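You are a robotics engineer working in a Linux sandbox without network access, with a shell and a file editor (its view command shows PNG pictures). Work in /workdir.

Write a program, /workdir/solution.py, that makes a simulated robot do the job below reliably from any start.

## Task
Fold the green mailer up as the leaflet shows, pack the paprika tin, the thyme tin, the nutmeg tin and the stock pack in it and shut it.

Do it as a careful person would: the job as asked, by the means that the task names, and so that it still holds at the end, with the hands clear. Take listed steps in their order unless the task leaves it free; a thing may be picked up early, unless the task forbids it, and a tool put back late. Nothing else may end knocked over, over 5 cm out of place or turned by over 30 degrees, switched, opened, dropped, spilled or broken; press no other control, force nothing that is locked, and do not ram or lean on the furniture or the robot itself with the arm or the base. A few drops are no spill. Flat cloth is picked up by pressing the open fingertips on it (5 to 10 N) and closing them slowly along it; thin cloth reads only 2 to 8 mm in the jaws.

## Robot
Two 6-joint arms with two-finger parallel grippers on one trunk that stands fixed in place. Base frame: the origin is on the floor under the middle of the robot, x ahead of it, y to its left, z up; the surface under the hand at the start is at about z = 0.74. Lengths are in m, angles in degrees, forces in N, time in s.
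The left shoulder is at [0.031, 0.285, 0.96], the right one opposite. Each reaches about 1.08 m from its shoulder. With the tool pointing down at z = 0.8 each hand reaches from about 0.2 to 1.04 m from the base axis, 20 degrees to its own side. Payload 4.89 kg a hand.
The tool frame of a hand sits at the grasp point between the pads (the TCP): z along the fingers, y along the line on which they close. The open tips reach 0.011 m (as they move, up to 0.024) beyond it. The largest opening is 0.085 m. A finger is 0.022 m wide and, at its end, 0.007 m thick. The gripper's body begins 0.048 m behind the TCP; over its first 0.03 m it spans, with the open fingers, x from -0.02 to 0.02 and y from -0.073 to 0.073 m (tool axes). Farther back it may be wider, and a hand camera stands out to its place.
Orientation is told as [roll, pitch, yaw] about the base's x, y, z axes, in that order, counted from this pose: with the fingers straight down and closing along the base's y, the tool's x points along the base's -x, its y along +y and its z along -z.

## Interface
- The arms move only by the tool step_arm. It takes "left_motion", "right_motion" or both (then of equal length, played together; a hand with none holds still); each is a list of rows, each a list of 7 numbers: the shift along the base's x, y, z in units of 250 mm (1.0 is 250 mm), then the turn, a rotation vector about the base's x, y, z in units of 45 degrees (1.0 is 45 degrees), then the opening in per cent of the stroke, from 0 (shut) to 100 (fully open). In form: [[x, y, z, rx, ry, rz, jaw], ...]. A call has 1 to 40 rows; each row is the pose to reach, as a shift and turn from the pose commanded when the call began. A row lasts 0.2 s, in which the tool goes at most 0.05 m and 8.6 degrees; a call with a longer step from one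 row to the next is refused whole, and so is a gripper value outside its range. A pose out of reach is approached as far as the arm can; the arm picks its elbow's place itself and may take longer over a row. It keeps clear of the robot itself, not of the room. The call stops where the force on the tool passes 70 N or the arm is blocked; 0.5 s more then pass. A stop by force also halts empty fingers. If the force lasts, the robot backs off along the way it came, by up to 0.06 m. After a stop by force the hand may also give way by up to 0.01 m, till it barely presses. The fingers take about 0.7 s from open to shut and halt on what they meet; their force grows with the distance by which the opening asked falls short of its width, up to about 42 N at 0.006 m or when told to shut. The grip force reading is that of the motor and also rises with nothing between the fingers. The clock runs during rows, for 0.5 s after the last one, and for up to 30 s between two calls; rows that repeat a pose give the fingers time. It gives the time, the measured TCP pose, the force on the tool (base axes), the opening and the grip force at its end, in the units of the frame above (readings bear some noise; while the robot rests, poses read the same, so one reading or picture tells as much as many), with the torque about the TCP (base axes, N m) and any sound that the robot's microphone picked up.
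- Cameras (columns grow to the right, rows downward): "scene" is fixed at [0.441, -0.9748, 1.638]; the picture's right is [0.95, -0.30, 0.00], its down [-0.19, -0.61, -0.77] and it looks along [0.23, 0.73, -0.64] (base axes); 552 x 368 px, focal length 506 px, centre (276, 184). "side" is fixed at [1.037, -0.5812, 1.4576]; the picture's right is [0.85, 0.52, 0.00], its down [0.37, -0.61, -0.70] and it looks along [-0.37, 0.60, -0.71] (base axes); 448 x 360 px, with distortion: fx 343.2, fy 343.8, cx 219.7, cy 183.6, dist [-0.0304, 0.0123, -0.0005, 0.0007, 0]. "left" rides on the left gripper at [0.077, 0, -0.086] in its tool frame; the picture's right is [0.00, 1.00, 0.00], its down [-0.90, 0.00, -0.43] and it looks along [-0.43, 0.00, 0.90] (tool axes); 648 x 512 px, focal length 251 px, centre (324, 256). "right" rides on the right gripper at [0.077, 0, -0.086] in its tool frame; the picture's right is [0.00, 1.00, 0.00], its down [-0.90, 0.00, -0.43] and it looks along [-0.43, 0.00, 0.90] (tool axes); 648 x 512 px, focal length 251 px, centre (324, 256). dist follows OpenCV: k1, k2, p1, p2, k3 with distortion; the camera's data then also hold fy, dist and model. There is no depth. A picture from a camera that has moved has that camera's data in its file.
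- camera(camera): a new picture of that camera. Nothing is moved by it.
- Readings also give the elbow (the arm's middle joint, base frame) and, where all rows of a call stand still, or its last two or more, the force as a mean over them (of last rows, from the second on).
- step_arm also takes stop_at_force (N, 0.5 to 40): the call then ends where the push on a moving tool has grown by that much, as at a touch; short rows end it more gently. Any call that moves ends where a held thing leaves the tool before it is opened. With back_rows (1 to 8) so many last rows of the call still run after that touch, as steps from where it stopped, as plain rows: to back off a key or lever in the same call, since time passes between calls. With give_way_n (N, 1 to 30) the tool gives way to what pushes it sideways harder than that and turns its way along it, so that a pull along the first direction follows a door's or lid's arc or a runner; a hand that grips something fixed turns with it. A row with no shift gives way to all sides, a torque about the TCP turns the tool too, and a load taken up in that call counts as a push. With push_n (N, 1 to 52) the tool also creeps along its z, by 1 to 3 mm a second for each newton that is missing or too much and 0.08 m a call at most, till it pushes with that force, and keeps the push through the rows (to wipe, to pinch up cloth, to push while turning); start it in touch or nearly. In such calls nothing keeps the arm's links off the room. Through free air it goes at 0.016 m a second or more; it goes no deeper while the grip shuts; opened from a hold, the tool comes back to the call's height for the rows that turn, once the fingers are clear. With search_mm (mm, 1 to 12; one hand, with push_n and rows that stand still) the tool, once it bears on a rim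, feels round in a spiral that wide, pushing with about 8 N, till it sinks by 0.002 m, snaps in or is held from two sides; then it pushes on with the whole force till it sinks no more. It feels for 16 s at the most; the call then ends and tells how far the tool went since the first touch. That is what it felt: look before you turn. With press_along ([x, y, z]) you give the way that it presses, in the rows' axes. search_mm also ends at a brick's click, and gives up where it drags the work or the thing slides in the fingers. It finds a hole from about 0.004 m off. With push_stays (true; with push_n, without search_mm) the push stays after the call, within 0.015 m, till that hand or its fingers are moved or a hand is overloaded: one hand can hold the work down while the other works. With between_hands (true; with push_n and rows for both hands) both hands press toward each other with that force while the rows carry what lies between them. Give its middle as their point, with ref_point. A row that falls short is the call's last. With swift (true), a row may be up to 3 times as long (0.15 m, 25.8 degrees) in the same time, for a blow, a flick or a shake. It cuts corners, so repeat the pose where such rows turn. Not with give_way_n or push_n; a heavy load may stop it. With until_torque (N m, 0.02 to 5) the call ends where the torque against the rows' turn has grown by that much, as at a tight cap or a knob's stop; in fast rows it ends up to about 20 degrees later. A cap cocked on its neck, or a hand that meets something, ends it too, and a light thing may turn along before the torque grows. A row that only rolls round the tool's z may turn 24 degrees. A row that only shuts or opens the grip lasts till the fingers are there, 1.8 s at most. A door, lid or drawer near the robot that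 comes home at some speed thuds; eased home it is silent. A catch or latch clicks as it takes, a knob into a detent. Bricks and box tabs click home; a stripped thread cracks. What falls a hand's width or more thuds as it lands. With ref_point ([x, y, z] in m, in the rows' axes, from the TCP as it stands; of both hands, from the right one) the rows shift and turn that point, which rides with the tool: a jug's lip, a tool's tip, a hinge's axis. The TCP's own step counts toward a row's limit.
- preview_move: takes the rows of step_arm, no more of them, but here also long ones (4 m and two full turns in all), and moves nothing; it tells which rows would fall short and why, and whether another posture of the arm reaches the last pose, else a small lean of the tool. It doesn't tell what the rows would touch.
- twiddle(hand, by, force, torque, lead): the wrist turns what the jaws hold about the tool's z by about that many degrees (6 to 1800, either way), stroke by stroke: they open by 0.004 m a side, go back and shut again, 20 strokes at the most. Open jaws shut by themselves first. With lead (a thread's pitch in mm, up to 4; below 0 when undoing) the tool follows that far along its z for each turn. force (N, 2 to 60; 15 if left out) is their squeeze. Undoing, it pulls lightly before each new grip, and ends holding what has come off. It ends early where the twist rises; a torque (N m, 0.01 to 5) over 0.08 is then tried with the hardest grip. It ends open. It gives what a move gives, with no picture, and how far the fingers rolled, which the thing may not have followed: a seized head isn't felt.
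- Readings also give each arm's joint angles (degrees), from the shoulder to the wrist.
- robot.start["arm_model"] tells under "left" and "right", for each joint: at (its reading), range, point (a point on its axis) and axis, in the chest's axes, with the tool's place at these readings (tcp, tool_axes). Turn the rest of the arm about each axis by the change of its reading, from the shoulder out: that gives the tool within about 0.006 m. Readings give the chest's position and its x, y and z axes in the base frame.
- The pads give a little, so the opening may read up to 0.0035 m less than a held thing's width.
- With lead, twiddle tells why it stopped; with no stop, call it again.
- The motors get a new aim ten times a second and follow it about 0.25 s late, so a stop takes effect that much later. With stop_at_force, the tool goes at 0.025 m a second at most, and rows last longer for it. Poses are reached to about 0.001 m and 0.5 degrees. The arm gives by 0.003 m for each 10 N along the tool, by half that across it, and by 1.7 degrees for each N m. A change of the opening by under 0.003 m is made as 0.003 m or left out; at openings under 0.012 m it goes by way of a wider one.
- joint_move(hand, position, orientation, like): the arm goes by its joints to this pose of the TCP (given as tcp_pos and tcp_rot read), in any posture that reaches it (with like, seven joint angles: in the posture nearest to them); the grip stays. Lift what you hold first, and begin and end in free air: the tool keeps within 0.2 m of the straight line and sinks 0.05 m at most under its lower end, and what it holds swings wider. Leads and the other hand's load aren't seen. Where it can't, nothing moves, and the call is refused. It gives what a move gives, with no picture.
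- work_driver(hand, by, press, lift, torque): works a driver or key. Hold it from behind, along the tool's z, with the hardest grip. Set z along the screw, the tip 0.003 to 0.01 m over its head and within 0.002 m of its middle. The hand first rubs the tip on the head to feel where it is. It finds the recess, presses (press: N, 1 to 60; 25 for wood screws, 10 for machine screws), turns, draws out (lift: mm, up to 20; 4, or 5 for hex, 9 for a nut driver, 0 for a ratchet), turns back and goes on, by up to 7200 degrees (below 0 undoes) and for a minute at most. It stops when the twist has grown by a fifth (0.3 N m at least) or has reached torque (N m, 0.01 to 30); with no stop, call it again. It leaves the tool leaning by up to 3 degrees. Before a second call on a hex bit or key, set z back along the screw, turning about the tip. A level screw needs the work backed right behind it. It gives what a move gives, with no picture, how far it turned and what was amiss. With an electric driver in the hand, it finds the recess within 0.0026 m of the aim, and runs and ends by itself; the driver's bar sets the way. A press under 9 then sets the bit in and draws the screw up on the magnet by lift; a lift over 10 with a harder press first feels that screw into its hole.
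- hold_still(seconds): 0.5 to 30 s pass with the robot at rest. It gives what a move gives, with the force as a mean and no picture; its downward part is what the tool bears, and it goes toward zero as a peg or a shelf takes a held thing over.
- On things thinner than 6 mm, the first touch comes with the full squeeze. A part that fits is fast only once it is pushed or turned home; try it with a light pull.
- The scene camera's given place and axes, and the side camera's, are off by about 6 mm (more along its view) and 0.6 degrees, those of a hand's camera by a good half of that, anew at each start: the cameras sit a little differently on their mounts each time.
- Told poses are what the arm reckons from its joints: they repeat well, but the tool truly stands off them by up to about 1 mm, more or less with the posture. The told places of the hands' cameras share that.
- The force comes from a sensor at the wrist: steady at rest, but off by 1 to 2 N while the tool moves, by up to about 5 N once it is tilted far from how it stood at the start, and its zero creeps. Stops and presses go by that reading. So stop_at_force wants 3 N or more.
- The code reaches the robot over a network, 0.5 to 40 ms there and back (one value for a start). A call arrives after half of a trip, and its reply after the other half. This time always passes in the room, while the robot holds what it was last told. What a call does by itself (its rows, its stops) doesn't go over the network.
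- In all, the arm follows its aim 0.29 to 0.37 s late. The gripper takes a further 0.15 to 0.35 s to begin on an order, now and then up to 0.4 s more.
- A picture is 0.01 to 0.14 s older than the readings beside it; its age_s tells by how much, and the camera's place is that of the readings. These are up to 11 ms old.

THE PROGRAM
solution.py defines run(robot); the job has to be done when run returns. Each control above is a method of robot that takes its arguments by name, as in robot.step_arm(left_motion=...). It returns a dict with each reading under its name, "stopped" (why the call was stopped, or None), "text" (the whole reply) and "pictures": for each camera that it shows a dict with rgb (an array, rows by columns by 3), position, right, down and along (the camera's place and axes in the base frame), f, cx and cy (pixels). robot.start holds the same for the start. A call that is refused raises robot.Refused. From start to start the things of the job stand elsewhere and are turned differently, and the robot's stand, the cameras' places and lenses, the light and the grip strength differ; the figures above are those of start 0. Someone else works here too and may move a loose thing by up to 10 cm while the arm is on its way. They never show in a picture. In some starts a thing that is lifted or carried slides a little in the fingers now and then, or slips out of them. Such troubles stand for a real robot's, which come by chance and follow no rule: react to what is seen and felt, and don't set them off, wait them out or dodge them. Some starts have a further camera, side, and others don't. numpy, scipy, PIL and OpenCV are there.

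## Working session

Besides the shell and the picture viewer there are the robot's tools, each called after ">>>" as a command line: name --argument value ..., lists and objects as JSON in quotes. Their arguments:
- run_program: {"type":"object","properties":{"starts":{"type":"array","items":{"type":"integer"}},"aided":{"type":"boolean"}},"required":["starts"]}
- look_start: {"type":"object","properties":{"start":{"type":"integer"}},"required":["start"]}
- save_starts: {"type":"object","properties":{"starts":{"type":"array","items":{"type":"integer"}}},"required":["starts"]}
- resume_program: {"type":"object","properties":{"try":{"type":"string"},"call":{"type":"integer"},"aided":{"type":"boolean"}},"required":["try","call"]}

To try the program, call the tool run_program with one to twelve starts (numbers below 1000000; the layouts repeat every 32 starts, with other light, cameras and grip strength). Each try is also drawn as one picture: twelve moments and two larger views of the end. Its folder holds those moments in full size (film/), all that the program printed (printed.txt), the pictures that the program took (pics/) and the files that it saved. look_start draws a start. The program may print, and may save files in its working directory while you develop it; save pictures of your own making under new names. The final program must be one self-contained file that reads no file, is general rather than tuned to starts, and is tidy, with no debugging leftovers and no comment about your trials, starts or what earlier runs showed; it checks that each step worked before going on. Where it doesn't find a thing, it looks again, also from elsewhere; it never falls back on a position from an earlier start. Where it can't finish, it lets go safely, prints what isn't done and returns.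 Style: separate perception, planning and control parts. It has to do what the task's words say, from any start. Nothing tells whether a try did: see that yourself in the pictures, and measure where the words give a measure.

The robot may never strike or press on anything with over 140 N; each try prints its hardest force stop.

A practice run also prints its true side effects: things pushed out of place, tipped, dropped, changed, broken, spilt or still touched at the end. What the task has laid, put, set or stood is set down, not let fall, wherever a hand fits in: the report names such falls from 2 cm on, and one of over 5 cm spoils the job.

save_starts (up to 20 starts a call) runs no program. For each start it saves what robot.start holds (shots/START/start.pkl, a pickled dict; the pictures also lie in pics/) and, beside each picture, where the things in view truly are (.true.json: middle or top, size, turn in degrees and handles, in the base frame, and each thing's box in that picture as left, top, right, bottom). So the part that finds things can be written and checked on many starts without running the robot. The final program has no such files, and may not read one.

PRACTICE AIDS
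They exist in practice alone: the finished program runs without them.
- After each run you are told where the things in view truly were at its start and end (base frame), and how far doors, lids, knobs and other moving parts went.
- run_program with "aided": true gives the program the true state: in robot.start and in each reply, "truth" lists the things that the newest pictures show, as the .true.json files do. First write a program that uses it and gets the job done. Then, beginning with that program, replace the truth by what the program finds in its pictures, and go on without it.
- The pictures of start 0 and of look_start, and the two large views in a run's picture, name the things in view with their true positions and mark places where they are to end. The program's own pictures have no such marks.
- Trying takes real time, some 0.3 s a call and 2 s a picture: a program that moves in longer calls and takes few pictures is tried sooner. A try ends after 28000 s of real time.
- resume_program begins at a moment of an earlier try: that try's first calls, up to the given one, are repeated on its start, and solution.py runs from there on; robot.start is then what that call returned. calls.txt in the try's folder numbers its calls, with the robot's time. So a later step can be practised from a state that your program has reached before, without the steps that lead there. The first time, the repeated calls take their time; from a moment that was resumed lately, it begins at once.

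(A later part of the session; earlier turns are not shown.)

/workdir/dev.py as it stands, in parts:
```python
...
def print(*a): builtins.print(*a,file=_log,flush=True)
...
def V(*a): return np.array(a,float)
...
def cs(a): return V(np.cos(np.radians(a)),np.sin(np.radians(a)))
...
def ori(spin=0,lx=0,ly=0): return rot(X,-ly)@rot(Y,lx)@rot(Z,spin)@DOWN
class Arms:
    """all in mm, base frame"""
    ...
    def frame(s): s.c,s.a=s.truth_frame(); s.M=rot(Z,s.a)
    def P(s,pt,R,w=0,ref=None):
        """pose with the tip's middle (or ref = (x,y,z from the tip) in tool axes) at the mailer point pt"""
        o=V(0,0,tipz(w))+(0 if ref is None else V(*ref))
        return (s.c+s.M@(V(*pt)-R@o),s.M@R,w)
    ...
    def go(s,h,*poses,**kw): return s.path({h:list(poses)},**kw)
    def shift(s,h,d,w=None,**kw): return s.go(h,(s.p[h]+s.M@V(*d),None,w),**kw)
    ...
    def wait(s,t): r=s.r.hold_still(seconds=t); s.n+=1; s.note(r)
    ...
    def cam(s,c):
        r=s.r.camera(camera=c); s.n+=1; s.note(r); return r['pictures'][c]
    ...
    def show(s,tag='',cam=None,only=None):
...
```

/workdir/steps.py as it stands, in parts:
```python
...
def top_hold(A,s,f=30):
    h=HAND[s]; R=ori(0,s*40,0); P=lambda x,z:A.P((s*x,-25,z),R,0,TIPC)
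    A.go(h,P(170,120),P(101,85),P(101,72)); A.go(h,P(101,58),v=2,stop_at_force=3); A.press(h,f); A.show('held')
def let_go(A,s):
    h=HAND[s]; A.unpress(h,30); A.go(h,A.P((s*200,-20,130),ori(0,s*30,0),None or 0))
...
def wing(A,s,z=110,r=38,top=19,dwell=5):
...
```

>>> resume_program --try "038_start30" --call 265 --aided true

```text
start 30: the program ran to its end; ended at 465 s after 29 calls; force stops 0; side effects: spice box left side is still touched; spice box left roll is still touched; picture: runs/039_start30/film.png
truly, at the start (base frame, m): green mailer middle [0.737, 0.07, 0.741], turned -87.0 degrees; paprika tin middle [0.69, 0.374, 0.75], turned 116.0 degrees; green mailer inside top [0.741, 0.071, 0.743], turned -87.0 degrees; thyme tin middle [0.881, 0.312, 0.75], turned -131.0 degrees; nutmeg tin middle [0.9, -0.347, 0.75], turned 127.0 degrees; stock pack middle [0.641, -0.396, 0.749], turned -160.0 degrees; green mailer left front ear middle [0.643, 0.191, 0.741], turned to -0.0 degrees (shut 90.0, open 0.0); green mailer left wall top middle [0.727, 0.235, 0.741], turned to 0.0 degrees (shut 90.0, open 0.0); green mailer left inner wall middle [0.725, 0.267, 0.741], turned to 0.0 degrees (shut 90.0, open 0.0); green mailer left outer wall middle [0.729, 0.203, 0.741], turned to -0.0 degrees (shut 90.0, open 0.0); green mailer left back ear middle [0.816, 0.201, 0.741], turned to 0.0 degrees (shut 90.0, open 0.0); green mailer front wall middle [0.65, 0.065, 0.741], turned to 0.0 degrees (shut 90.0, open 0.0); green mailer back wall middle [0.825, 0.076, 0.741], turned to -0.0 degrees (shut 90.0, open 0.0); green mailer left lid wing middle [0.906, 0.194, 0.741], turned to 0.0 degrees (shut 90.0, open 0.0); green mailer lid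 middle [0.911, 0.081, 0.741], turned to -0.0 degrees (shut 90.0, open 0.0); green mailer right front ear middle [0.658, -0.061, 0.741], turned to -0.0 degrees (shut 90.0, open 0.0)
truly, at the end (base frame, m): green mailer middle [0.662, 0.002, 0.741], turned -90.0 degrees; paprika tin middle [0.687, 0.059, 0.753], turned 112.0 degrees; green mailer inside top [0.666, 0.002, 0.743], turned -90.0 degrees; thyme tin middle [0.645, 0.015, 0.753], turned -131.0 degrees; nutmeg tin middle [0.646, -0.057, 0.753], turned 129.0 degrees; stock pack middle [0.695, -0.019, 0.753], turned -90.0 degrees; green mailer left wall top middle [0.662, 0.102, 0.799], turned to 92.5 degrees (shut 90.0, open 0.0); green mailer left front ear middle [0.629, 0.102, 0.769], turned to 89.5 degrees (shut 90.0, open 0.0); green mailer left outer wall middle [0.662, 0.105, 0.771], turned to 89.6 degrees (shut 90.0, open 0.0); green mailer left inner wall middle [0.662, 0.099, 0.771], turned to 87.9 degrees (shut 90.0, open 0.0); green mailer left lid wing middle [0.722, 0.115, 0.858], turned to 0.0 degrees (shut 90.0, open 0.0); green mailer right lid wing middle [0.7, -0.09, 0.858], turned to 89.4 degrees (shut 90.0, open 0.0); green mailer front wall middle [0.603, 0.002, 0.77], turned to 89.4 degrees (shut 90.0, open 0.0); green mailer right wall top middle [0.662, -0.098, 0.8], turned to 78.9 degrees (shut 90.0, open 0.0); green mailer lid middle [0.722, 0.002, 0.857], turned to -0.6 degrees (shut 90.0, open 0.0); green mailer right outer wall middle [0.662, -0.102, 0.771], turned to 89.6 degrees (shut 90.0, open 0.0)
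truly, parts that move: green mailer left front ear turns from 90 (shut) to 0 (open) degrees: -0 at the start, -0 to 89.8 on the way, 89.5 at the end; green mailer left wall top turns from 90 (shut) to 0 (open) degrees: 0 at the start, 0 to 92.5 on the way, 92.5 at the end; green mailer left inner wall turns from 90 (shut) to 0 (open) degrees: 0 at the start, 0 to 95.1 on the way, 87.9 at the end; green mailer left outer wall turns from 90 (shut) to 0 (open) degrees: -0 at the start, -0 to 90.3 on the way, 89.6 at the end; green mailer left back ear turns from 90 (shut) to 0 (open) degrees: 0 at the start, 0 to 89.8 on the way, 89.5 at the end; green mailer front wall turns from 90 (shut) to 0 (open) degrees: 0 at the start, 0 to 89.4 on the way, 89.4 at the end; green mailer back wall turns from 90 (shut) to 0 (open) degrees: -0 at the start, -0 to 89.3 on the way, 89.3 at the end; green mailer left lid wing turns from 90 (shut) to 0 (open) degrees: 0 at the start, 0 to 0 on the way, 0 at the end
```

```bash
cd /workdir && ./lg 220
```

```text
/workdir/runs/039_start30
#4 held t417 l(-97,-25,63) F(-1,-3,10) w0 r(230,-22,131) F(-1,-0,0) w85 | M(0,0) 0.0 BW=89 FW=89 LBE=90 LFE=90 LIW=94 LOW=90 LWT=85 RFE=90? RIW=100? ROW=90? RWT=79?
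#5 at tuck t422 l(-97,-25,62) F(-0,-8,30) w0 r(60,60,204) F(2,-1,-8) w50 | M(0,0) 0.1 LIW=90 LWT=90
#6 pinched t424 l(-97,-25,62) F(-1,-7,30) w0 r(59,60,204) F(2,0,-8) w3 | M(0,0) -0.2 
#7 tuck 30 t426 l(-97,-25,62) F(-0,-7,29) w0 r(60,44,200) F(1,-3,-3) w3 | M(0,0) -0.2 TF=29
#8 tuck 60 t428 l(-97,-25,62) F(2,-7,29) w0 r(59,34,189) F(2,-3,-6) w3 | M(0,0) -0.2 LIW=89 TF=59
#9 tuck 90 t430 l(-97,-25,62) F(2,-7,29) w0 r(59,29,174) F(2,-2,-5) w3 | M(0,0) -0.2 LWT=92 L=2 TF=89
#10 tuck 105 t431 l(-97,-24,62) F(1,-6,29) w0 r(59,31,167) F(3,-2,-5) w3 | M(0,1) 0.1 TF=104
#12 back t438 l(-97,-24,62) F(2,-6,29) w0 r(59,33,188) F(3,-1,-6) w3 | M(0,1) 0.1 TF=62
#15 free t442 l(-98,-24,62) F(1,-4,29) w0 r(170,33,189) F(1,-1,-8) w30 | M(0,1) 0.1 
#16 behind t446 l(-98,-24,62) F(1,-4,29) w0 r(126,105,110) F(2,-1,-7) w50 | M(0,1) 0.1 RBE=90
#17 wing 30 t448 l(-98,-24,62) F(-0,-4,30) w0 r(125,72,110) F(2,1,-7) w50 | M(0,0) 0.0 RLW=21
#18 wing 60 t449 l(-98,-24,62) F(-3,-5,29) w0 r(117,57,110) F(3,2,-7) w50 | M(0,0) -0.2 tilt1 RLW=43
#19 wing 90 t450 l(-98,-24,62) F(-2,-5,29) w0 r(98,47,110) F(4,1,-6) w50 | M(-1,0) -0.4 tilt1 RLW=82
#20 wing 120 t452 l(-98,-24,62) F(-1,-4,29) w0 r(78,50,110) F(4,0,-6) w50 | M(-1,0) -0.5 tilt1 RLW=120
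#21 pinch 36 t454 l(-98,-24,62) F(-1,-4,29) w0 r(67,43,110) F(4,-1,-6) w36 | M(-1,1) -0.2 RLW=131
#22 pinch 26 t455 l(-98,-24,62) F(-1,-4,29) w0 r(61,48,110) F(3,-1,-6) w24 | M(-1,1) -0.2 L=0 RLW=147
#23 pinch 19 t457 l(-98,-24,62) F(-1,-4,29) w0 r(58,52,110) F(3,-2,-5) w19 | M(-1,1) -0.2 RLW=155
#24 dwell t462 l(-98,-24,62) F(-1,-4,29) w0 r(58,52,110) F(2,-1,-5) w19 | M(-1,1) -0.2 
#26 free t465 l(-98,-24,62) F(-1,-4,29) w0 r(190,50,110) F(1,-1,-6) w50 | M(-1,1) -0.2 RLW=89
#29 end t465 l(-98,-24,62) F(-1,-4,29) w0 r(190,50,110) F(1,-1,-6) w50 | M(-1,1) -0.2 
wall 112.93076014518738
```

```bash
cd /workdir
cat >> steps.py <<'EOF'
def shut(A,s):
    h=HAND[s]; H0=V(59,59.5)
    def VP(f,b,x=0):
        d=b-f; return A.P((x,*((f+b)/2)),ori(s*90,0,-np.degrees(np.arctan2(d[1],d[0]))),min(85,np.linalg.norm(d)))
    def lid(a,u): c,sn=cs(a); return H0+u*V(-c,sn)+1.5*V(sn,c)
    def tk(a,g,r): c,sn=cs(a); c2,s2=cs(a-g); return H0+114.5*V(-c,sn)+r*V(-c2,s2)+1.5*V(s2,c2)
    def free(b,lean=0): c,sn=cs(lean); return VP(b+85*V(-c,sn),b)
    A.go(h,A.P((s*170,30,230),ori(0,s*20,0),85),A.P((s*100,30,240),ori(s*60),85),free(V(72,235)),free(V(72,152))); A.show('behind')
    for aa in ((90,80,72),(66,),(60,),(52,45)):
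        A.go(h,*[free(lid(a,90),np.interp(a,[45,80],[22,0])) for a in aa],v=8); A.show('lid %d'%aa[-1])
    for a,u,g,r in ((45,88,45,42),(45,86,60,42),(44,82,75,41),(42,78,90,38),(39,74,103,34),(34,68,112,30),(28,62,113,28),(22,60,110,24),(16,60,104,16)):
        A.go(h,*[VP(tk(a,g,r),lid(a,u))]*2,v=8,wv=5); A.show('fold %d %d'%(a,g))
    A.go(h,*[free(lid(15,60))]*3); A.show('opened')
    A.go(h,free(lid(0,60)),v=3,stop_at_force=20); A.show('down')
    A.shift(h,(0,0,40)); A.show('up',h)
    R=ori(s*90); A.go(h,*[A.P((0,-45,90),R,0)]*3,A.P((0,-45,80),R,0)); A.go(h,A.P((0,-45,56),R,0),v=3,stop_at_force=20); A.show('pressed')
    A.shift(h,(0,0,60)); A.go(h,A.P((s*200,-20,150),ori(0,s*20,0),85))
EOF
cat > e3.py <<'EOF'
def run(robot):
    A=Arms(robot); A.cam('scene')
    A.go('right',A.P((220,0,130),ori(-45,55,0),0)); let_go(A,-1); A.frame()
    top_hold(A,1); wing(A,-1); A.go('left',A.P((-220,40,170),ori(45,-45,0),85)); A.show('wings','side'); shut(A,-1); let_go(A,1); A.wait(10)
    A.show('end','left right side')
    print('wall',time.time()-A.t0)
EOF
cat dev.py steps.py e3.py > solution.py
```

```text
(no output)
```

>>> resume_program --try "039_start30" --call 294 --aided true

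```text
start 30: the program ran to its end; ended at 546 s after 48 calls; force stops 0; side effects: none; picture: runs/040_start30/film.png
truly, at the start (base frame, m): green mailer middle [0.737, 0.07, 0.741], turned -87.0 degrees; paprika tin middle [0.69, 0.374, 0.75], turned 116.0 degrees; green mailer inside top [0.741, 0.071, 0.743], turned -87.0 degrees; thyme tin middle [0.881, 0.312, 0.75], turned -131.0 degrees; nutmeg tin middle [0.9, -0.347, 0.75], turned 127.0 degrees; stock pack middle [0.641, -0.396, 0.749], turned -160.0 degrees; green mailer left front ear middle [0.643, 0.191, 0.741], turned to -0.0 degrees (shut 90.0, open 0.0); green mailer left wall top middle [0.727, 0.235, 0.741], turned to 0.0 degrees (shut 90.0, open 0.0); green mailer left inner wall middle [0.725, 0.267, 0.741], turned to 0.0 degrees (shut 90.0, open 0.0); green mailer left outer wall middle [0.729, 0.203, 0.741], turned to -0.0 degrees (shut 90.0, open 0.0); green mailer left back ear middle [0.816, 0.201, 0.741], turned to 0.0 degrees (shut 90.0, open 0.0); green mailer front wall middle [0.65, 0.065, 0.741], turned to 0.0 degrees (shut 90.0, open 0.0); green mailer back wall middle [0.825, 0.076, 0.741], turned to -0.0 degrees (shut 90.0, open 0.0); green mailer left lid wing middle [0.906, 0.194, 0.741], turned to 0.0 degrees (shut 90.0, open 0.0); green mailer lid middle [0.911, 0.081, 0.741], turned to -0.0 degrees (shut 90.0, open 0.0); green mailer right front ear middle [0.658, -0.061, 0.741], turned to -0.0 degrees (shut 90.0, open 0.0)
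truly, at the end (base frame, m): green mailer middle [0.661, 0.001, 0.742], turned -90.0 degrees; thyme tin middle [0.644, 0.015, 0.753], turned -131.0 degrees; nutmeg tin middle [0.645, -0.057, 0.753], turned 129.0 degrees; green mailer right wall top middle [0.661, -0.099, 0.799], turned to 95.0 degrees (shut 90.0, open 0.0); green mailer right lid wing middle [0.658, -0.091, 0.79], turned to 89.5 degrees (shut 90.0, open 0.0); green mailer left wall top middle [0.661, 0.101, 0.799], turned to 91.6 degrees (shut 90.0, open 0.0); green mailer right outer wall middle [0.661, -0.103, 0.771], turned to 89.6 degrees (shut 90.0, open 0.0); green mailer left lid wing middle [0.658, 0.093, 0.79], turned to 90.2 degrees (shut 90.0, open 0.0); green mailer left outer wall middle [0.661, 0.104, 0.771], turned to 89.5 degrees (shut 90.0, open 0.0); green mailer lid middle [0.663, 0.001, 0.811], turned to 78.3 degrees (shut 90.0, open 0.0); green mailer tuck flap middle [0.606, 0.001, 0.796], turned to 98.6 degrees (shut 90.0, open 0.0); green mailer front wall middle [0.602, 0.001, 0.77], turned to 89.4 degrees (shut 90.0, open 0.0); green mailer back wall middle [0.72, 0.001, 0.771], turned to 90.6 degrees (shut 90.0, open 0.0)
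truly, parts that move: green mailer left front ear turns from 90 (shut) to 0 (open) degrees: -0 at the start, -0 to 89.5 on the way, 89.5 at the end; green mailer left wall top turns from 90 (shut) to 0 (open) degrees: 0 at the start, 0 to 92.7 on the way, 91.6 at the end; green mailer left inner wall turns from 90 (shut) to 0 (open) degrees: 0 at the start, 0 to 94.1 on the way, 87.7 at the end; green mailer left outer wall turns from 90 (shut) to 0 (open) degrees: -0 at the start, -0 to 90.3 on the way, 89.5 at the end; green mailer left back ear turns from 90 (shut) to 0 (open) degrees: 0 at the start, 0 to 89.8 on the way, 89.5 at the end; green mailer front wall turns from 90 (shut) to 0 (open) degrees: 0 at the start, 0 to 89.5 on the way, 89.4 at the end; green mailer back wall turns from 90 (shut) to 0 (open) degrees: -0 at the start, -0 to 91.2 on the way, 90.6 at the end; green mailer left lid wing turns from 90 (shut) to 0 (open) degrees: 0 at the start, 0 to 155.2 on the way, 90.2 at the end
```

```bash
cd /workdir && ./lg 220
```

```text
/workdir/runs/040_start30
#7 held t474 l(-188,-19,130) F(-0,-1,-3) w0 r(97,-26,63) F(0,-3,9) w0 | M(0,0) 0.0 BW=90 FW=90 LBE=90? LIW=88? LOW=90? LWT=92 RBE=90 RIW=100 RLW=89 ROW=90 RWT=79 TF=59?
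#8 behind t479 l(-124,106,109) F(-2,-1,-4) w50 r(97,-26,62) F(0,-7,28) w0 | M(0,0) 0.0 RIW=92 RWT=89
#9 wing 30 t481 l(-125,73,110) F(-3,2,-5) w50 r(97,-26,62) F(0,-9,30) w0 | M(0,-1) 0.2 LLW=20
#10 wing 60 t482 l(-116,58,109) F(-5,1,-5) w50 r(98,-25,62) F(1,-8,29) w0 | M(0,-1) 0.2 tilt1 LLW=44 RIW=90 RWT=91
#11 wing 90 t484 l(-97,49,110) F(-5,0,-4) w50 r(98,-25,62) F(1,-7,29) w0 | M(0,0) 0.2 tilt1 LLW=84
#12 wing 120 t485 l(-78,51,110) F(-5,-0,-4) w50 r(98,-25,62) F(0,-6,28) w0 | M(1,0) 0.4 tilt1 LLW=122
#13 pinch 36 t487 l(-66,43,110) F(-5,-1,-4) w36 r(98,-25,62) F(0,-6,28) w0 | M(1,0) 0.3 LLW=133
#14 pinch 26 t489 l(-59,48,110) F(-4,-2,-4) w26 r(98,-25,62) F(0,-6,29) w0 | M(1,0) 0.3 LLW=146
#15 pinch 19 t490 l(-58,51,109) F(-4,-1,-4) w20 r(98,-25,62) F(0,-6,29) w0 | M(1,0) 0.3 LLW=155
#16 dwell t495 l(-57,52,109) F(-4,-1,-4) w20 r(98,-25,62) F(0,-6,28) w0 | M(1,0) 0.3 
#18 free t498 l(-190,50,109) F(-3,-1,-4) w50 r(98,-25,62) F(0,-6,29) w0 | M(1,0) 0.2 LLW=90 RFE=90 RIW=88 RWT=92
#20 wings t500 l(-220,41,169) F(-2,-1,-4) w85 r(98,-25,62) F(-0,-5,28) w0 | M(1,0) 0.3 
#21 behind t505 l(0,30,152) F(-0,0,-1) w85 r(97,-24,61) F(-0,-5,29) w0 | M(1,1) 0.1 RIW=86 RWT=94
#22 lid 72 t507 l(0,-8,149) F(1,2,1) w85 r(97,-24,61) F(-1,-5,29) w0 | M(1,1) 0.0 L=15
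#23 lid 66 t508 l(1,-17,149) F(-0,2,2) w85 r(97,-24,61) F(-0,-5,29) w0 | M(1,1) 0.0 L=21
#24 lid 60 t509 l(0,-25,148) F(-0,3,0) w85 r(97,-24,61) F(-1,-5,29) w0 | M(1,1) 0.0 L=26
#25 lid 45 t510 l(1,-42,141) F(-1,1,3) w86 r(97,-24,61) F(-0,-5,29) w0 | M(1,1) 0.0 L=42 RLW=91
#26 fold 45 45 t511 l(1,-32,133) F(1,-0,1) w66 r(97,-24,61) F(-1,-4,29) w0 | M(1,1) 0.0 
#27 fold 45 60 t512 l(0,-31,126) F(-1,0,1) w63 r(97,-24,61) F(-0,-4,29) w0 | M(1,1) 0.0 TF=63
#28 fold 44 75 t514 l(1,-28,118) F(0,0,1) w60 r(97,-24,61) F(-0,-4,29) w0 | M(1,1) 0.0 L=44 TF=76
#29 fold 42 90 t515 l(0,-25,111) F(-0,-2,2) w55 r(97,-24,61) F(-0,-4,29) w0 | M(1,1) 0.0 L=46 TF=91
#30 fold 39 103 t516 l(1,-22,107) F(-2,-3,4) w50 r(97,-24,61) F(-0,-4,28) w0 | M(1,1) 0.0 L=48 TF=100
#31 fold 34 112 t517 l(1,-20,100) F(-0,-5,8) w48 r(97,-24,61) F(-0,-4,28) w0 | M(1,1) 0.0 L=54 TF=107
#32 fold 28 113 t519 l(1,-20,91) F(-0,-4,6) w52 r(98,-24,61) F(-0,-4,28) w0 | M(1,1) 0.1 L=60 TF=111
#33 fold 22 110 t521 l(1,-21,84) F(-0,-4,5) w54 r(98,-24,61) F(0,-4,28) w0 | M(1,1) 0.1 L=65 TF=109
#34 fold 16 104 t522 l(1,-25,80) F(-2,-3,7) w54 r(98,-24,61) F(0,-3,28) w0 | M(1,1) 0.1 L=70 RLW=93 TF=104
#35 opened t523 l(0,-41,76) F(-0,0,-0) w85 r(98,-24,61) F(1,-5,32) w0 | M(1,1) 0.0 L=76 RLW=99 TF=100
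   off by left 9 time: 524.7 left_tcp_pos: [0.6222, 0.013, 0.8201] left_tcp_rot: [2.0, 0.1, -90.0] left_force: [5.5, 2.0, 14.2] left_ft_torque: [-0.01, -0.65, 0.02] left_width: 0.0864 left_gripper_force: 2.6 left_join
#36 down t525 l(1,-38,70) F(-2,6,14) w86 r(98,-24,61) F(1,-4,30) w0 | M(1,1) 0.1 RLW=101
   off by left 10 time: 525.6 left_tcp_pos: [0.6183, 0.0128, 0.851] left_tcp_rot: [0.4, 0.3, -90.0] left_force: [-0.1, 0.1, -1.7] left_ft_torque: [-0.02, 0.0, 0.0] left_width: 0.0853 left_gripper_force: 0.1 left_joint 
#38 up t526 l(1,-43,100) F(-0,-0,-2) w85 r(98,-24,61) F(2,-4,30) w0 | M(1,1) 0.0 LFE=90
#40 pressed t529 l(-1,-45,80) F(1,-0,2) w0 r(98,-24,61) F(3,-4,30) w0 | M(1,1) 0.0 L=80 RLW=104 TF=98
#48 end t546 l(-200,-20,149) F(-1,-0,-2) w85 r(200,-20,130) F(-0,-1,-3) w0 | M(13,0) 0.0 RLW=90
wall 166.42013788223267
```

```bash
cd /workdir && cat > e3.py <<'EOF'
def run(robot):
    A=Arms(robot); A.cam('scene'); A.frame(); h='left'
    R=ori(-90); A.go(h,A.P((0,-45,120),R,0),A.P((0,-45,90),R,0))
    for z in (80,75,70,66,63,61,59,57,55):
        r=A.go(h,A.P((0,-45,z),R,0),v=2.5,stop_at_force=20); A.show('pressed %d'%z); print(r['stopped'])
    A.wait(3)
    A.shift(h,(0,0,60)); A.show('up'); A.go(h,A.P((-200,-20,150),ori(0,-20,0),85)); A.wait(10)
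    A.show('end','left right side')
    print('wall',time.time()-A.t0)
EOF
cat dev.py steps.py e3.py > solution.py
```

```text
(no output)
```

>>> resume_program --try "040_start30" --call 342 --aided true

```text
start 30: the program ran to its end; ended at 577 s after 18 calls; force stops 0; side effects: none; picture: runs/041_start30/film.png
truly, at the start (base frame, m): green mailer middle [0.737, 0.07, 0.741], turned -87.0 degrees; paprika tin middle [0.69, 0.374, 0.75], turned 116.0 degrees; green mailer inside top [0.741, 0.071, 0.743], turned -87.0 degrees; thyme tin middle [0.881, 0.312, 0.75], turned -131.0 degrees; nutmeg tin middle [0.9, -0.347, 0.75], turned 127.0 degrees; stock pack middle [0.641, -0.396, 0.749], turned -160.0 degrees; green mailer left front ear middle [0.643, 0.191, 0.741], turned to -0.0 degrees (shut 90.0, open 0.0); green mailer left wall top middle [0.727, 0.235, 0.741], turned to 0.0 degrees (shut 90.0, open 0.0); green mailer left inner wall middle [0.725, 0.267, 0.741], turned to 0.0 degrees (shut 90.0, open 0.0); green mailer left outer wall middle [0.729, 0.203, 0.741], turned to -0.0 degrees (shut 90.0, open 0.0); green mailer left back ear middle [0.816, 0.201, 0.741], turned to 0.0 degrees (shut 90.0, open 0.0); green mailer front wall middle [0.65, 0.065, 0.741], turned to 0.0 degrees (shut 90.0, open 0.0); green mailer back wall middle [0.825, 0.076, 0.741], turned to -0.0 degrees (shut 90.0, open 0.0); green mailer left lid wing middle [0.906, 0.194, 0.741], turned to 0.0 degrees (shut 90.0, open 0.0); green mailer lid middle [0.911, 0.081, 0.741], turned to -0.0 degrees (shut 90.0, open 0.0); green mailer right front ear middle [0.658, -0.061, 0.741], turned to -0.0 degrees (shut 90.0, open 0.0)
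truly, at the end (base frame, m): green mailer right wall top middle [0.661, -0.1, 0.799], turned to 94.9 degrees (shut 90.0, open 0.0); green mailer left wall top middle [0.661, 0.101, 0.799], turned to 91.6 degrees (shut 90.0, open 0.0); green mailer right outer wall middle [0.661, -0.103, 0.771], turned to 89.6 degrees (shut 90.0, open 0.0); green mailer right lid wing middle [0.661, -0.092, 0.776], turned to 89.4 degrees (shut 90.0, open 0.0); green mailer right inner wall middle [0.661, -0.096, 0.77], turned to 85.4 degrees (shut 90.0, open 0.0); green mailer left outer wall middle [0.661, 0.104, 0.771], turned to 89.5 degrees (shut 90.0, open 0.0); green mailer left lid wing middle [0.661, 0.093, 0.776], turned to 90.2 degrees (shut 90.0, open 0.0); green mailer left inner wall middle [0.661, 0.097, 0.771], turned to 87.7 degrees (shut 90.0, open 0.0); green mailer lid middle [0.662, 0.001, 0.797], turned to 91.5 degrees (shut 90.0, open 0.0); green mailer front wall middle [0.602, 0.001, 0.77], turned to 89.4 degrees (shut 90.0, open 0.0); green mailer tuck flap middle [0.605, 0.001, 0.769], turned to 88.0 degrees (shut 90.0, open 0.0); green mailer back wall middle [0.72, 0.001, 0.771], turned to 90.8 degrees (shut 90.0, open 0.0)
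truly, parts that move: green mailer left front ear turns from 90 (shut) to 0 (open) degrees: -0 at the start, -0 to 89.5 on the way, 89.5 at the end; green mailer left wall top turns from 90 (shut) to 0 (open) degrees: 0 at the start, 0 to 92.7 on the way, 91.6 at the end; green mailer left inner wall turns from 90 (shut) to 0 (open) degrees: 0 at the start, 0 to 87.9 on the way, 87.7 at the end; green mailer left outer wall turns from 90 (shut) to 0 (open) degrees: -0 at the start, -0 to 89.6 on the way, 89.5 at the end; green mailer left back ear turns from 90 (shut) to 0 (open) degrees: 0 at the start, 0 to 0 on the way, 0 at the end; green mailer front wall turns from 90 (shut) to 0 (open) degrees: 0 at the start, 0 to 89.5 on the way, 89.4 at the end; green mailer back wall turns from 90 (shut) to 0 (open) degrees: -0 at the start, -0 to 91.3 on the way, 90.8 at the end; green mailer left lid wing turns from 90 (shut) to 0 (open) degrees: 0 at the start, 0 to 155.2 on the way, 90.2 at the end
```

```bash
cd /workdir && ./lg 220
```

```text
/workdir/runs/041_start30
#3 pressed 80 t551 l(-1,-46,81) F(0,-1,0) w0 r(187,-20,130) F(0,-0,-2) w0 | M(0,0) 0.0 BW=91 FW=89 LFE=90 LIW=88 LLW=90 LOW=90? LWT=92 L=79 RIW=85? RLW=89 ROW=90? RWT=95 TF=98
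None
#4 pressed 75 t552 l(-1,-46,76) F(0,-0,2) w0 r(187,-20,130) F(0,-0,-2) w0 | M(0,0) 0.0 L=81 TF=97
None
#5 pressed 70 t553 l(-1,-46,71) F(-0,-0,0) w0 r(187,-20,130) F(0,-0,-2) w0 | M(0,0) 0.0 L=84 TF=95
None
#6 pressed 66 t554 l(-1,-46,67) F(-0,-1,-0) w0 r(187,-20,130) F(0,-0,-2) w0 | M(0,0) 0.0 L=86 TF=93
None
#7 pressed 63 t556 l(-1,-46,64) F(-0,-1,0) w0 r(187,-20,130) F(0,-0,-2) w0 | M(0,0) 0.0 
None
#8 pressed 61 t556 l(-1,-46,62) F(-0,-1,0) w0 r(187,-20,130) F(0,-0,-2) w0 | M(0,0) 0.0 L=89 TF=90
None
#9 pressed 59 t557 l(-1,-46,60) F(0,0,0) w0 r(187,-20,130) F(0,-0,-2) w0 | M(0,0) 0.0 
None
#10 pressed 57 t558 l(-1,-46,59) F(0,-0,1) w0 r(187,-20,130) F(0,-0,-2) w0 | M(0,0) 0.0 L=91 TF=89
None
#11 pressed 55 t559 l(-1,-46,57) F(-1,-0,1) w0 r(187,-20,130) F(0,-0,-2) w0 | M(0,0) 0.0 
None
#13 up t563 l(-1,-46,115) F(-0,0,-2) w0 r(187,-20,130) F(0,0,-3) w0 | M(0,0) 0.0 
#18 end t577 l(-201,-21,151) F(-0,0,-3) w85 r(187,-20,130) F(-0,0,-2) w0 | M(0,0) 0.0 
wall 45.950268268585205
```

```bash
cd /workdir
ls runs/041_start30/pics | tr '\n' ' '; for r in 023 025 029 035 038 040; do echo; echo $r; ls runs/${r}*/pics/*.png | xargs -n1 basename | tr '\n' ' '; done; cat truth_tab.py; cat ortho_all.py
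```

```text
405_side.json 405_side.png 406_scene.json 406_scene.png 422_left.json 422_left.png 423_right.json 423_right.png 424_side.json 424_side.png 
023
036_side.png 050_side.png 069_side.png 
025
077_side.png 086_right.png 095_right.png 096_side.png 109_side.png 112_side.png 116_side.png 
029
167_side.png 181_left.png 189_left.png 200_left.png 211_left.png 215_left.png 218_left.png 219_side.png 228_left.png 229_right.png 230_side.png 
035
191_left.png 199_left.png 200_side.png 204_left.png 206_left.png 208_left.png 212_left.png 214_left.png 216_left.png 219_left.png 221_left.png 224_left.png 239_left.png 249_left.png 250_right.png 251_side.png 
038
259_side.png 260_scene.png 266_left.png 267_right.png 268_scene.png 281_left.png 294_right.png 303_right.png 313_left.png 314_left.png 315_right.png 316_side.png 
040
352_side.png 353_scene.png 371_left.png 373_side.png 392_left.png 401_left.png 402_right.png 403_side.png import json,glob,numpy as np,pickle
def load(s):
    T={}
    for f in glob.glob(f'shots/{s}/pics/*.true.json'):
        for t in json.load(open(f))['things']: T[t['name']]=t
    return T
if __name__=='__main__':
  names=set()
  for s in range(32):
    T=load(s); names|=set(T)
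    m=T['green mailer']
    print(s,m['centre'],m['size'],m['yaw'],T['green mailer inside']['size'],'|',*[ (n[:3],T[n]['centre'][:2],T[n]['size'] if s<0 else T[n]['yaw']) for n in ['paprika tin','thyme tin','nutmeg tin','stock pack'] if n in T])
  print(names)
  print({tuple(load(s)[n]['size']) for s in range(32) for n in ['paprika tin','thyme tin','nutmeg tin','stock pack'] if n in load(s)})
import pickle,cv2,numpy as np,sys
def proj(c,P):
    d=P-np.array(c['position']); z=d@np.array(c['along']); return c['cx']+c['f']*(d@np.array(c['right']))/z, c['cy']+c.get('fy',c['f'])*(d@np.array(c['down']))/z, z
ims=[]
for s in range(32):
    st=pickle.load(open(f'shots/{s}/start.pkl','rb')); c=st['pictures']['scene']
    xs=np.arange(1.25,0.35,-.004); ys=np.arange(.6,-.6,-.004); X,Y=np.meshgrid(xs,ys,indexing='ij')
    u,v,z=proj(c,np.stack([X,Y,X*0+.74],-1)); im=cv2.remap(np.ascontiguousarray(c['rgb'][...,::-1]),u.astype('f4'),v.astype('f4'),cv2.INTER_LINEAR)
    for x in(.5,.6,.9,1.0): r=int((1.25-x)/.004); im[r,::4]=(0,0,255)
    cv2.putText(im,str(s),(3,14),0,.5,(0,255,255),1); ims.append(im)
ims+=[ims[0]*0]*3
cv2.imwrite('pics/m.png',np.vstack([np.hstack(ims[i:i+5]) for i in range(0,35,5)]))
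```

```bash
cd /workdir && python -c "
import cv2,numpy as np
fs=['runs/025_start30/pics/095_right.png','runs/029_start30/pics/181_left.png','runs/038_start30/pics/314_left.png','runs/040_start30/pics/371_left.png']
ims=[cv2.imread(f) for f in fs]
cv2.imwrite('pics/m.png',np.vstack([np.hstack(ims[:2]),np.hstack(ims[2:])]))
"; cp pics/m.png pics/m2.png; python ortho_all.py; python truth_tab.py | cut -c1-230
```

```text
0 [0.7, 0.005, 0.741] [0.206, 0.118, 0.003] 102.0 [0.162, 0.091] | ('pap', [0.631, 0.327], -159.0) ('thy', [0.558, 0.188], 96.0) ('nut', [0.606, -0.256], 178.0) ('sto', [0.867, -0.296], -102.0)
1 [0.731, -0.042, 0.741] [0.206, 0.118, 0.003] -88.0 [0.162, 0.091] | ('pap', [0.719, 0.277], 165.0) ('thy', [0.839, 0.236], -32.0) ('nut', [0.852, -0.417], 97.0) ('sto', [0.741, -0.332], -59.0)
2 [0.682, -0.027, 0.741] [0.206, 0.118, 0.003] -97.0 [0.162, 0.091] | ('pap', [0.677, 0.262], 154.0) ('thy', [0.657, 0.419], 49.0) ('nut', [0.783, -0.282], 177.0) ('sto', [0.667, -0.312], -114.0)
3 [0.623, -0.003, 0.741] [0.206, 0.118, 0.003] -78.0 [0.162, 0.091] | ('pap', [0.607, 0.338], 129.0) ('thy', [0.691, 0.388], 69.0) ('nut', [0.655, -0.339], -47.0) ('sto', [0.785, -0.2], -22.0)
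4 [0.627, 0.096, 0.741] [0.206, 0.118, 0.003] -88.0 [0.162, 0.091] | ('pap', [0.867, 0.326], 2.0) ('thy', [0.773, 0.357], -110.0) ('nut', [0.766, -0.143], -32.0) ('sto', [0.601, -0.192], 155.0)
5 [0.779, 0.006, 0.741] [0.206, 0.118, 0.003] 106.0 [0.162, 0.091] | ('pap', [0.771, 0.311], -101.0) ('thy', [0.877, 0.32], 158.0) ('nut', [0.707, -0.227], -64.0) ('sto', [0.746, -0.365], -163.0)
6 [0.636, -0.02, 0.741] [0.206, 0.118, 0.003] -102.0 [0.162, 0.091] | ('pap', [0.558, 0.21], -25.0) ('thy', [0.858, 0.229], -97.0) ('nut', [0.565, -0.318], -62.0) ('sto', [0.809, -0.329], 10.0)
7 [0.681, 0.026, 0.741] [0.206, 0.118, 0.003] -91.0 [0.162, 0.091] | ('pap', [0.855, 0.3], 45.0) ('thy', [0.575, 0.287], 45.0) ('nut', [0.837, -0.286], -82.0) ('sto', [0.758, -0.273], 1.0)
8 [0.822, 0.058, 0.741] [0.206, 0.118, 0.003] 121.0 [0.162, 0.091] | ('pap', [0.735, 0.408], 167.0) ('thy', [0.641, 0.346], -54.0) ('nut', [0.883, -0.275], -74.0) ('sto', [0.619, -0.242], 108.0)
9 [0.667, 0.089, 0.741] [0.206, 0.118, 0.003] -95.0 [0.162, 0.091] | ('pap', [0.6, 0.404], 120.0) ('thy', [0.693, 0.385], 71.0) ('nut', [0.603, -0.247], -148.0) ('sto', [0.75, -0.261], 89.0)
10 [0.72, -0.1, 0.741] [0.206, 0.118, 0.003] -89.0 [0.162, 0.091] | ('pap', [0.82, 0.151], 67.0) ('thy', [0.646, 0.351], -100.0) ('nut', [0.881, -0.372], -138.0) ('sto', [0.629, -0.368], 143.0)
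11 [0.653, -0.005, 0.741] [0.206, 0.118, 0.003] -43.0 [0.162, 0.091] | ('pap', [0.566, 0.235], 12.0) ('thy', [0.659, 0.274], -149.0) ('nut', [0.617, -0.239], -36.0) ('sto', [0.626, -0.338], -48.0)
12 [0.672, 0.103, 0.741] [0.206, 0.118, 0.003] 4.0 [0.162, 0.091] | ('pap', [0.698, 0.46], 98.0) ('thy', [0.555, 0.469], -172.0) ('nut', [0.697, -0.096], 103.0) ('sto', [0.618, -0.099], -64.0)
13 [0.696, -0.03, 0.741] [0.206, 0.118, 0.003] -128.0 [0.162, 0.091] | ('pap', [0.641, 0.216], -92.0) ('thy', [0.735, 0.257], -122.0) ('nut', [0.656, -0.389], -13.0) ('sto', [0.926, -0.356], 78.0)
14 [0.71, 0.018, 0.741] [0.206, 0.118, 0.003] -121.0 [0.162, 0.091] | ('pap', [0.64, 0.329], 25.0) ('thy', [0.848, 0.297], -127.0) ('nut', [0.601, -0.328], -151.0) ('sto', [0.819, -0.312], -124.0)
15 [0.884, -0.062, 0.741] [0.206, 0.118, 0.003] 88.0 [0.162, 0.091] | ('pap', [0.651, 0.161], 42.0) ('thy', [0.824, 0.307], -87.0) ('nut', [0.661, -0.302], -165.0) ('sto', [0.839, -0.365], 4.0)
16 [0.75, -0.039, 0.741] [0.206, 0.118, 0.003] 15.0 [0.162, 0.091] | ('pap', [0.915, 0.162], 108.0) ('thy', [0.612, 0.285], 76.0) ('nut', [0.892, -0.274], -43.0) ('sto', [0.654, -0.374], 112.0)
17 [0.695, -0.025, 0.741] [0.206, 0.118, 0.003] -58.0 [0.162, 0.091] | ('pap', [0.671, 0.335], 65.0) ('thy', [0.944, 0.266], 47.0) ('nut', [0.903, -0.204], -68.0) ('sto', [0.651, -0.399], 140.0)
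18 [0.639, -0.095, 0.741] [0.206, 0.118, 0.003] -111.0 [0.162, 0.091] | ('pap', [0.527, 0.168], 165.0) ('thy', [0.728, 0.283], 7.0) ('nut', [0.692, -0.376], -46.0) ('sto', [0.523, -0.368], -113.0)
19 [0.665, 0.111, 0.741] [0.206, 0.118, 0.003] -133.0 [0.162, 0.091] | ('pap', [0.556, 0.296], 98.0) ('thy', [0.74, 0.396], -78.0) ('nut', [0.546, -0.263], 112.0) ('sto', [0.688, -0.341], 154.0)
20 [0.832, 0.029, 0.741] [0.206, 0.118, 0.003] 49.0 [0.162, 0.091] | ('pap', [0.683, 0.393], -156.0) ('thy', [0.861, 0.284], -82.0) ('nut', [0.797, -0.22], 45.0) ('sto', [0.649, -0.065], 42.0)
21 [0.677, 0.004, 0.741] [0.206, 0.118, 0.003] -98.0 [0.162, 0.091] | ('pap', [0.828, 0.245], 111.0) ('thy', [0.681, 0.337], -35.0) ('nut', [0.65, -0.311], -119.0) ('sto', [0.779, -0.274], 49.0)
22 [0.629, 0.124, 0.741] [0.206, 0.118, 0.003] -74.0 [0.162, 0.091] | ('pap', [0.527, 0.406], -158.0) ('thy', [0.598, 0.5], -138.0) ('nut', [0.52, -0.163], 92.0) ('sto', [0.611, -0.261], -139.0)
23 [0.738, 0.135, 0.741] [0.206, 0.118, 0.003] -69.0 [0.162, 0.091] | ('pap', [0.63, 0.438], 107.0) ('thy', [0.596, 0.348], -169.0) ('nut', [0.784, -0.256], 37.0) ('sto', [0.843, -0.163], -139.0)
24 [0.712, -0.012, 0.741] [0.206, 0.118, 0.003] -44.0 [0.162, 0.091] | ('pap', [0.68, 0.285], -154.0) ('thy', [0.586, 0.322], 114.0) ('nut', [0.823, -0.255], 165.0) ('sto', [0.829, -0.346], 118.0)
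25 [0.698, 0.113, 0.741] [0.206, 0.118, 0.003] -114.0 [0.162, 0.091] | ('pap', [0.624, 0.322], -74.0) ('thy', [0.715, 0.474], 24.0) ('nut', [0.736, -0.162], -67.0) ('sto', [0.86, -0.179], 56.0)
26 [0.677, -0.031, 0.741] [0.206, 0.118, 0.003] -89.0 [0.162, 0.091] | ('pap', [0.725, 0.327], 27.0) ('thy', [0.554, 0.154], 4.0) ('nut', [0.627, -0.347], -33.0) ('sto', [0.586, -0.257], 14.0)
27 [0.692, -0.056, 0.741] [0.206, 0.118, 0.003] -122.0 [0.162, 0.091] | ('pap', [0.691, 0.349], -130.0) ('thy', [0.723, 0.206], -155.0) ('nut', [0.684, -0.345], -128.0) ('sto', [0.728, -0.432], 176.0)
28 [0.756, -0.096, 0.741] [0.206, 0.118, 0.003] -72.0 [0.162, 0.091] | ('pap', [0.76, 0.239], -69.0) ('thy', [0.862, 0.311], -108.0) ('nut', [0.716, -0.344], 36.0) ('sto', [0.959, -0.276], 94.0)
29 [0.718, -0.006, 0.741] [0.206, 0.118, 0.003] -94.0 [0.162, 0.091] | ('pap', [0.683, 0.317], -47.0) ('thy', [0.849, 0.228], -98.0) ('nut', [0.87, -0.291], 50.0) ('sto', [0.725, -0.318], 93.0)
30 [0.737, 0.07, 0.741] [0.206, 0.118, 0.003] -87.0 [0.162, 0.091] | ('pap', [0.69, 0.374], 116.0) ('thy', [0.881, 0.312], -131.0) ('nut', [0.9, -0.347], 127.0) ('sto', [0.641, -0.396], -160.0)
31 [0.688, -0.057, 0.741] [0.206, 0.118, 0.003] -104.0 [0.162, 0.091] | ('pap', [0.848, 0.23], -159.0) ('thy', [0.684, 0.354], -47.0) ('nut', [0.745, -0.301], 89.0) ('sto', [0.829, -0.36], 7.0)
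{'thyme tin', 'green mailer back wall', 'green mailer right back ear', 'green mailer lid', 'green mailer', 'green mailer right inner wall', 'green mailer right wall top', 'stock pack', 'paprika tin', 'nutmeg tin', 'green mailer le
{(0.064, 0.032, 0.019), (0.048, 0.048, 0.02)}
```

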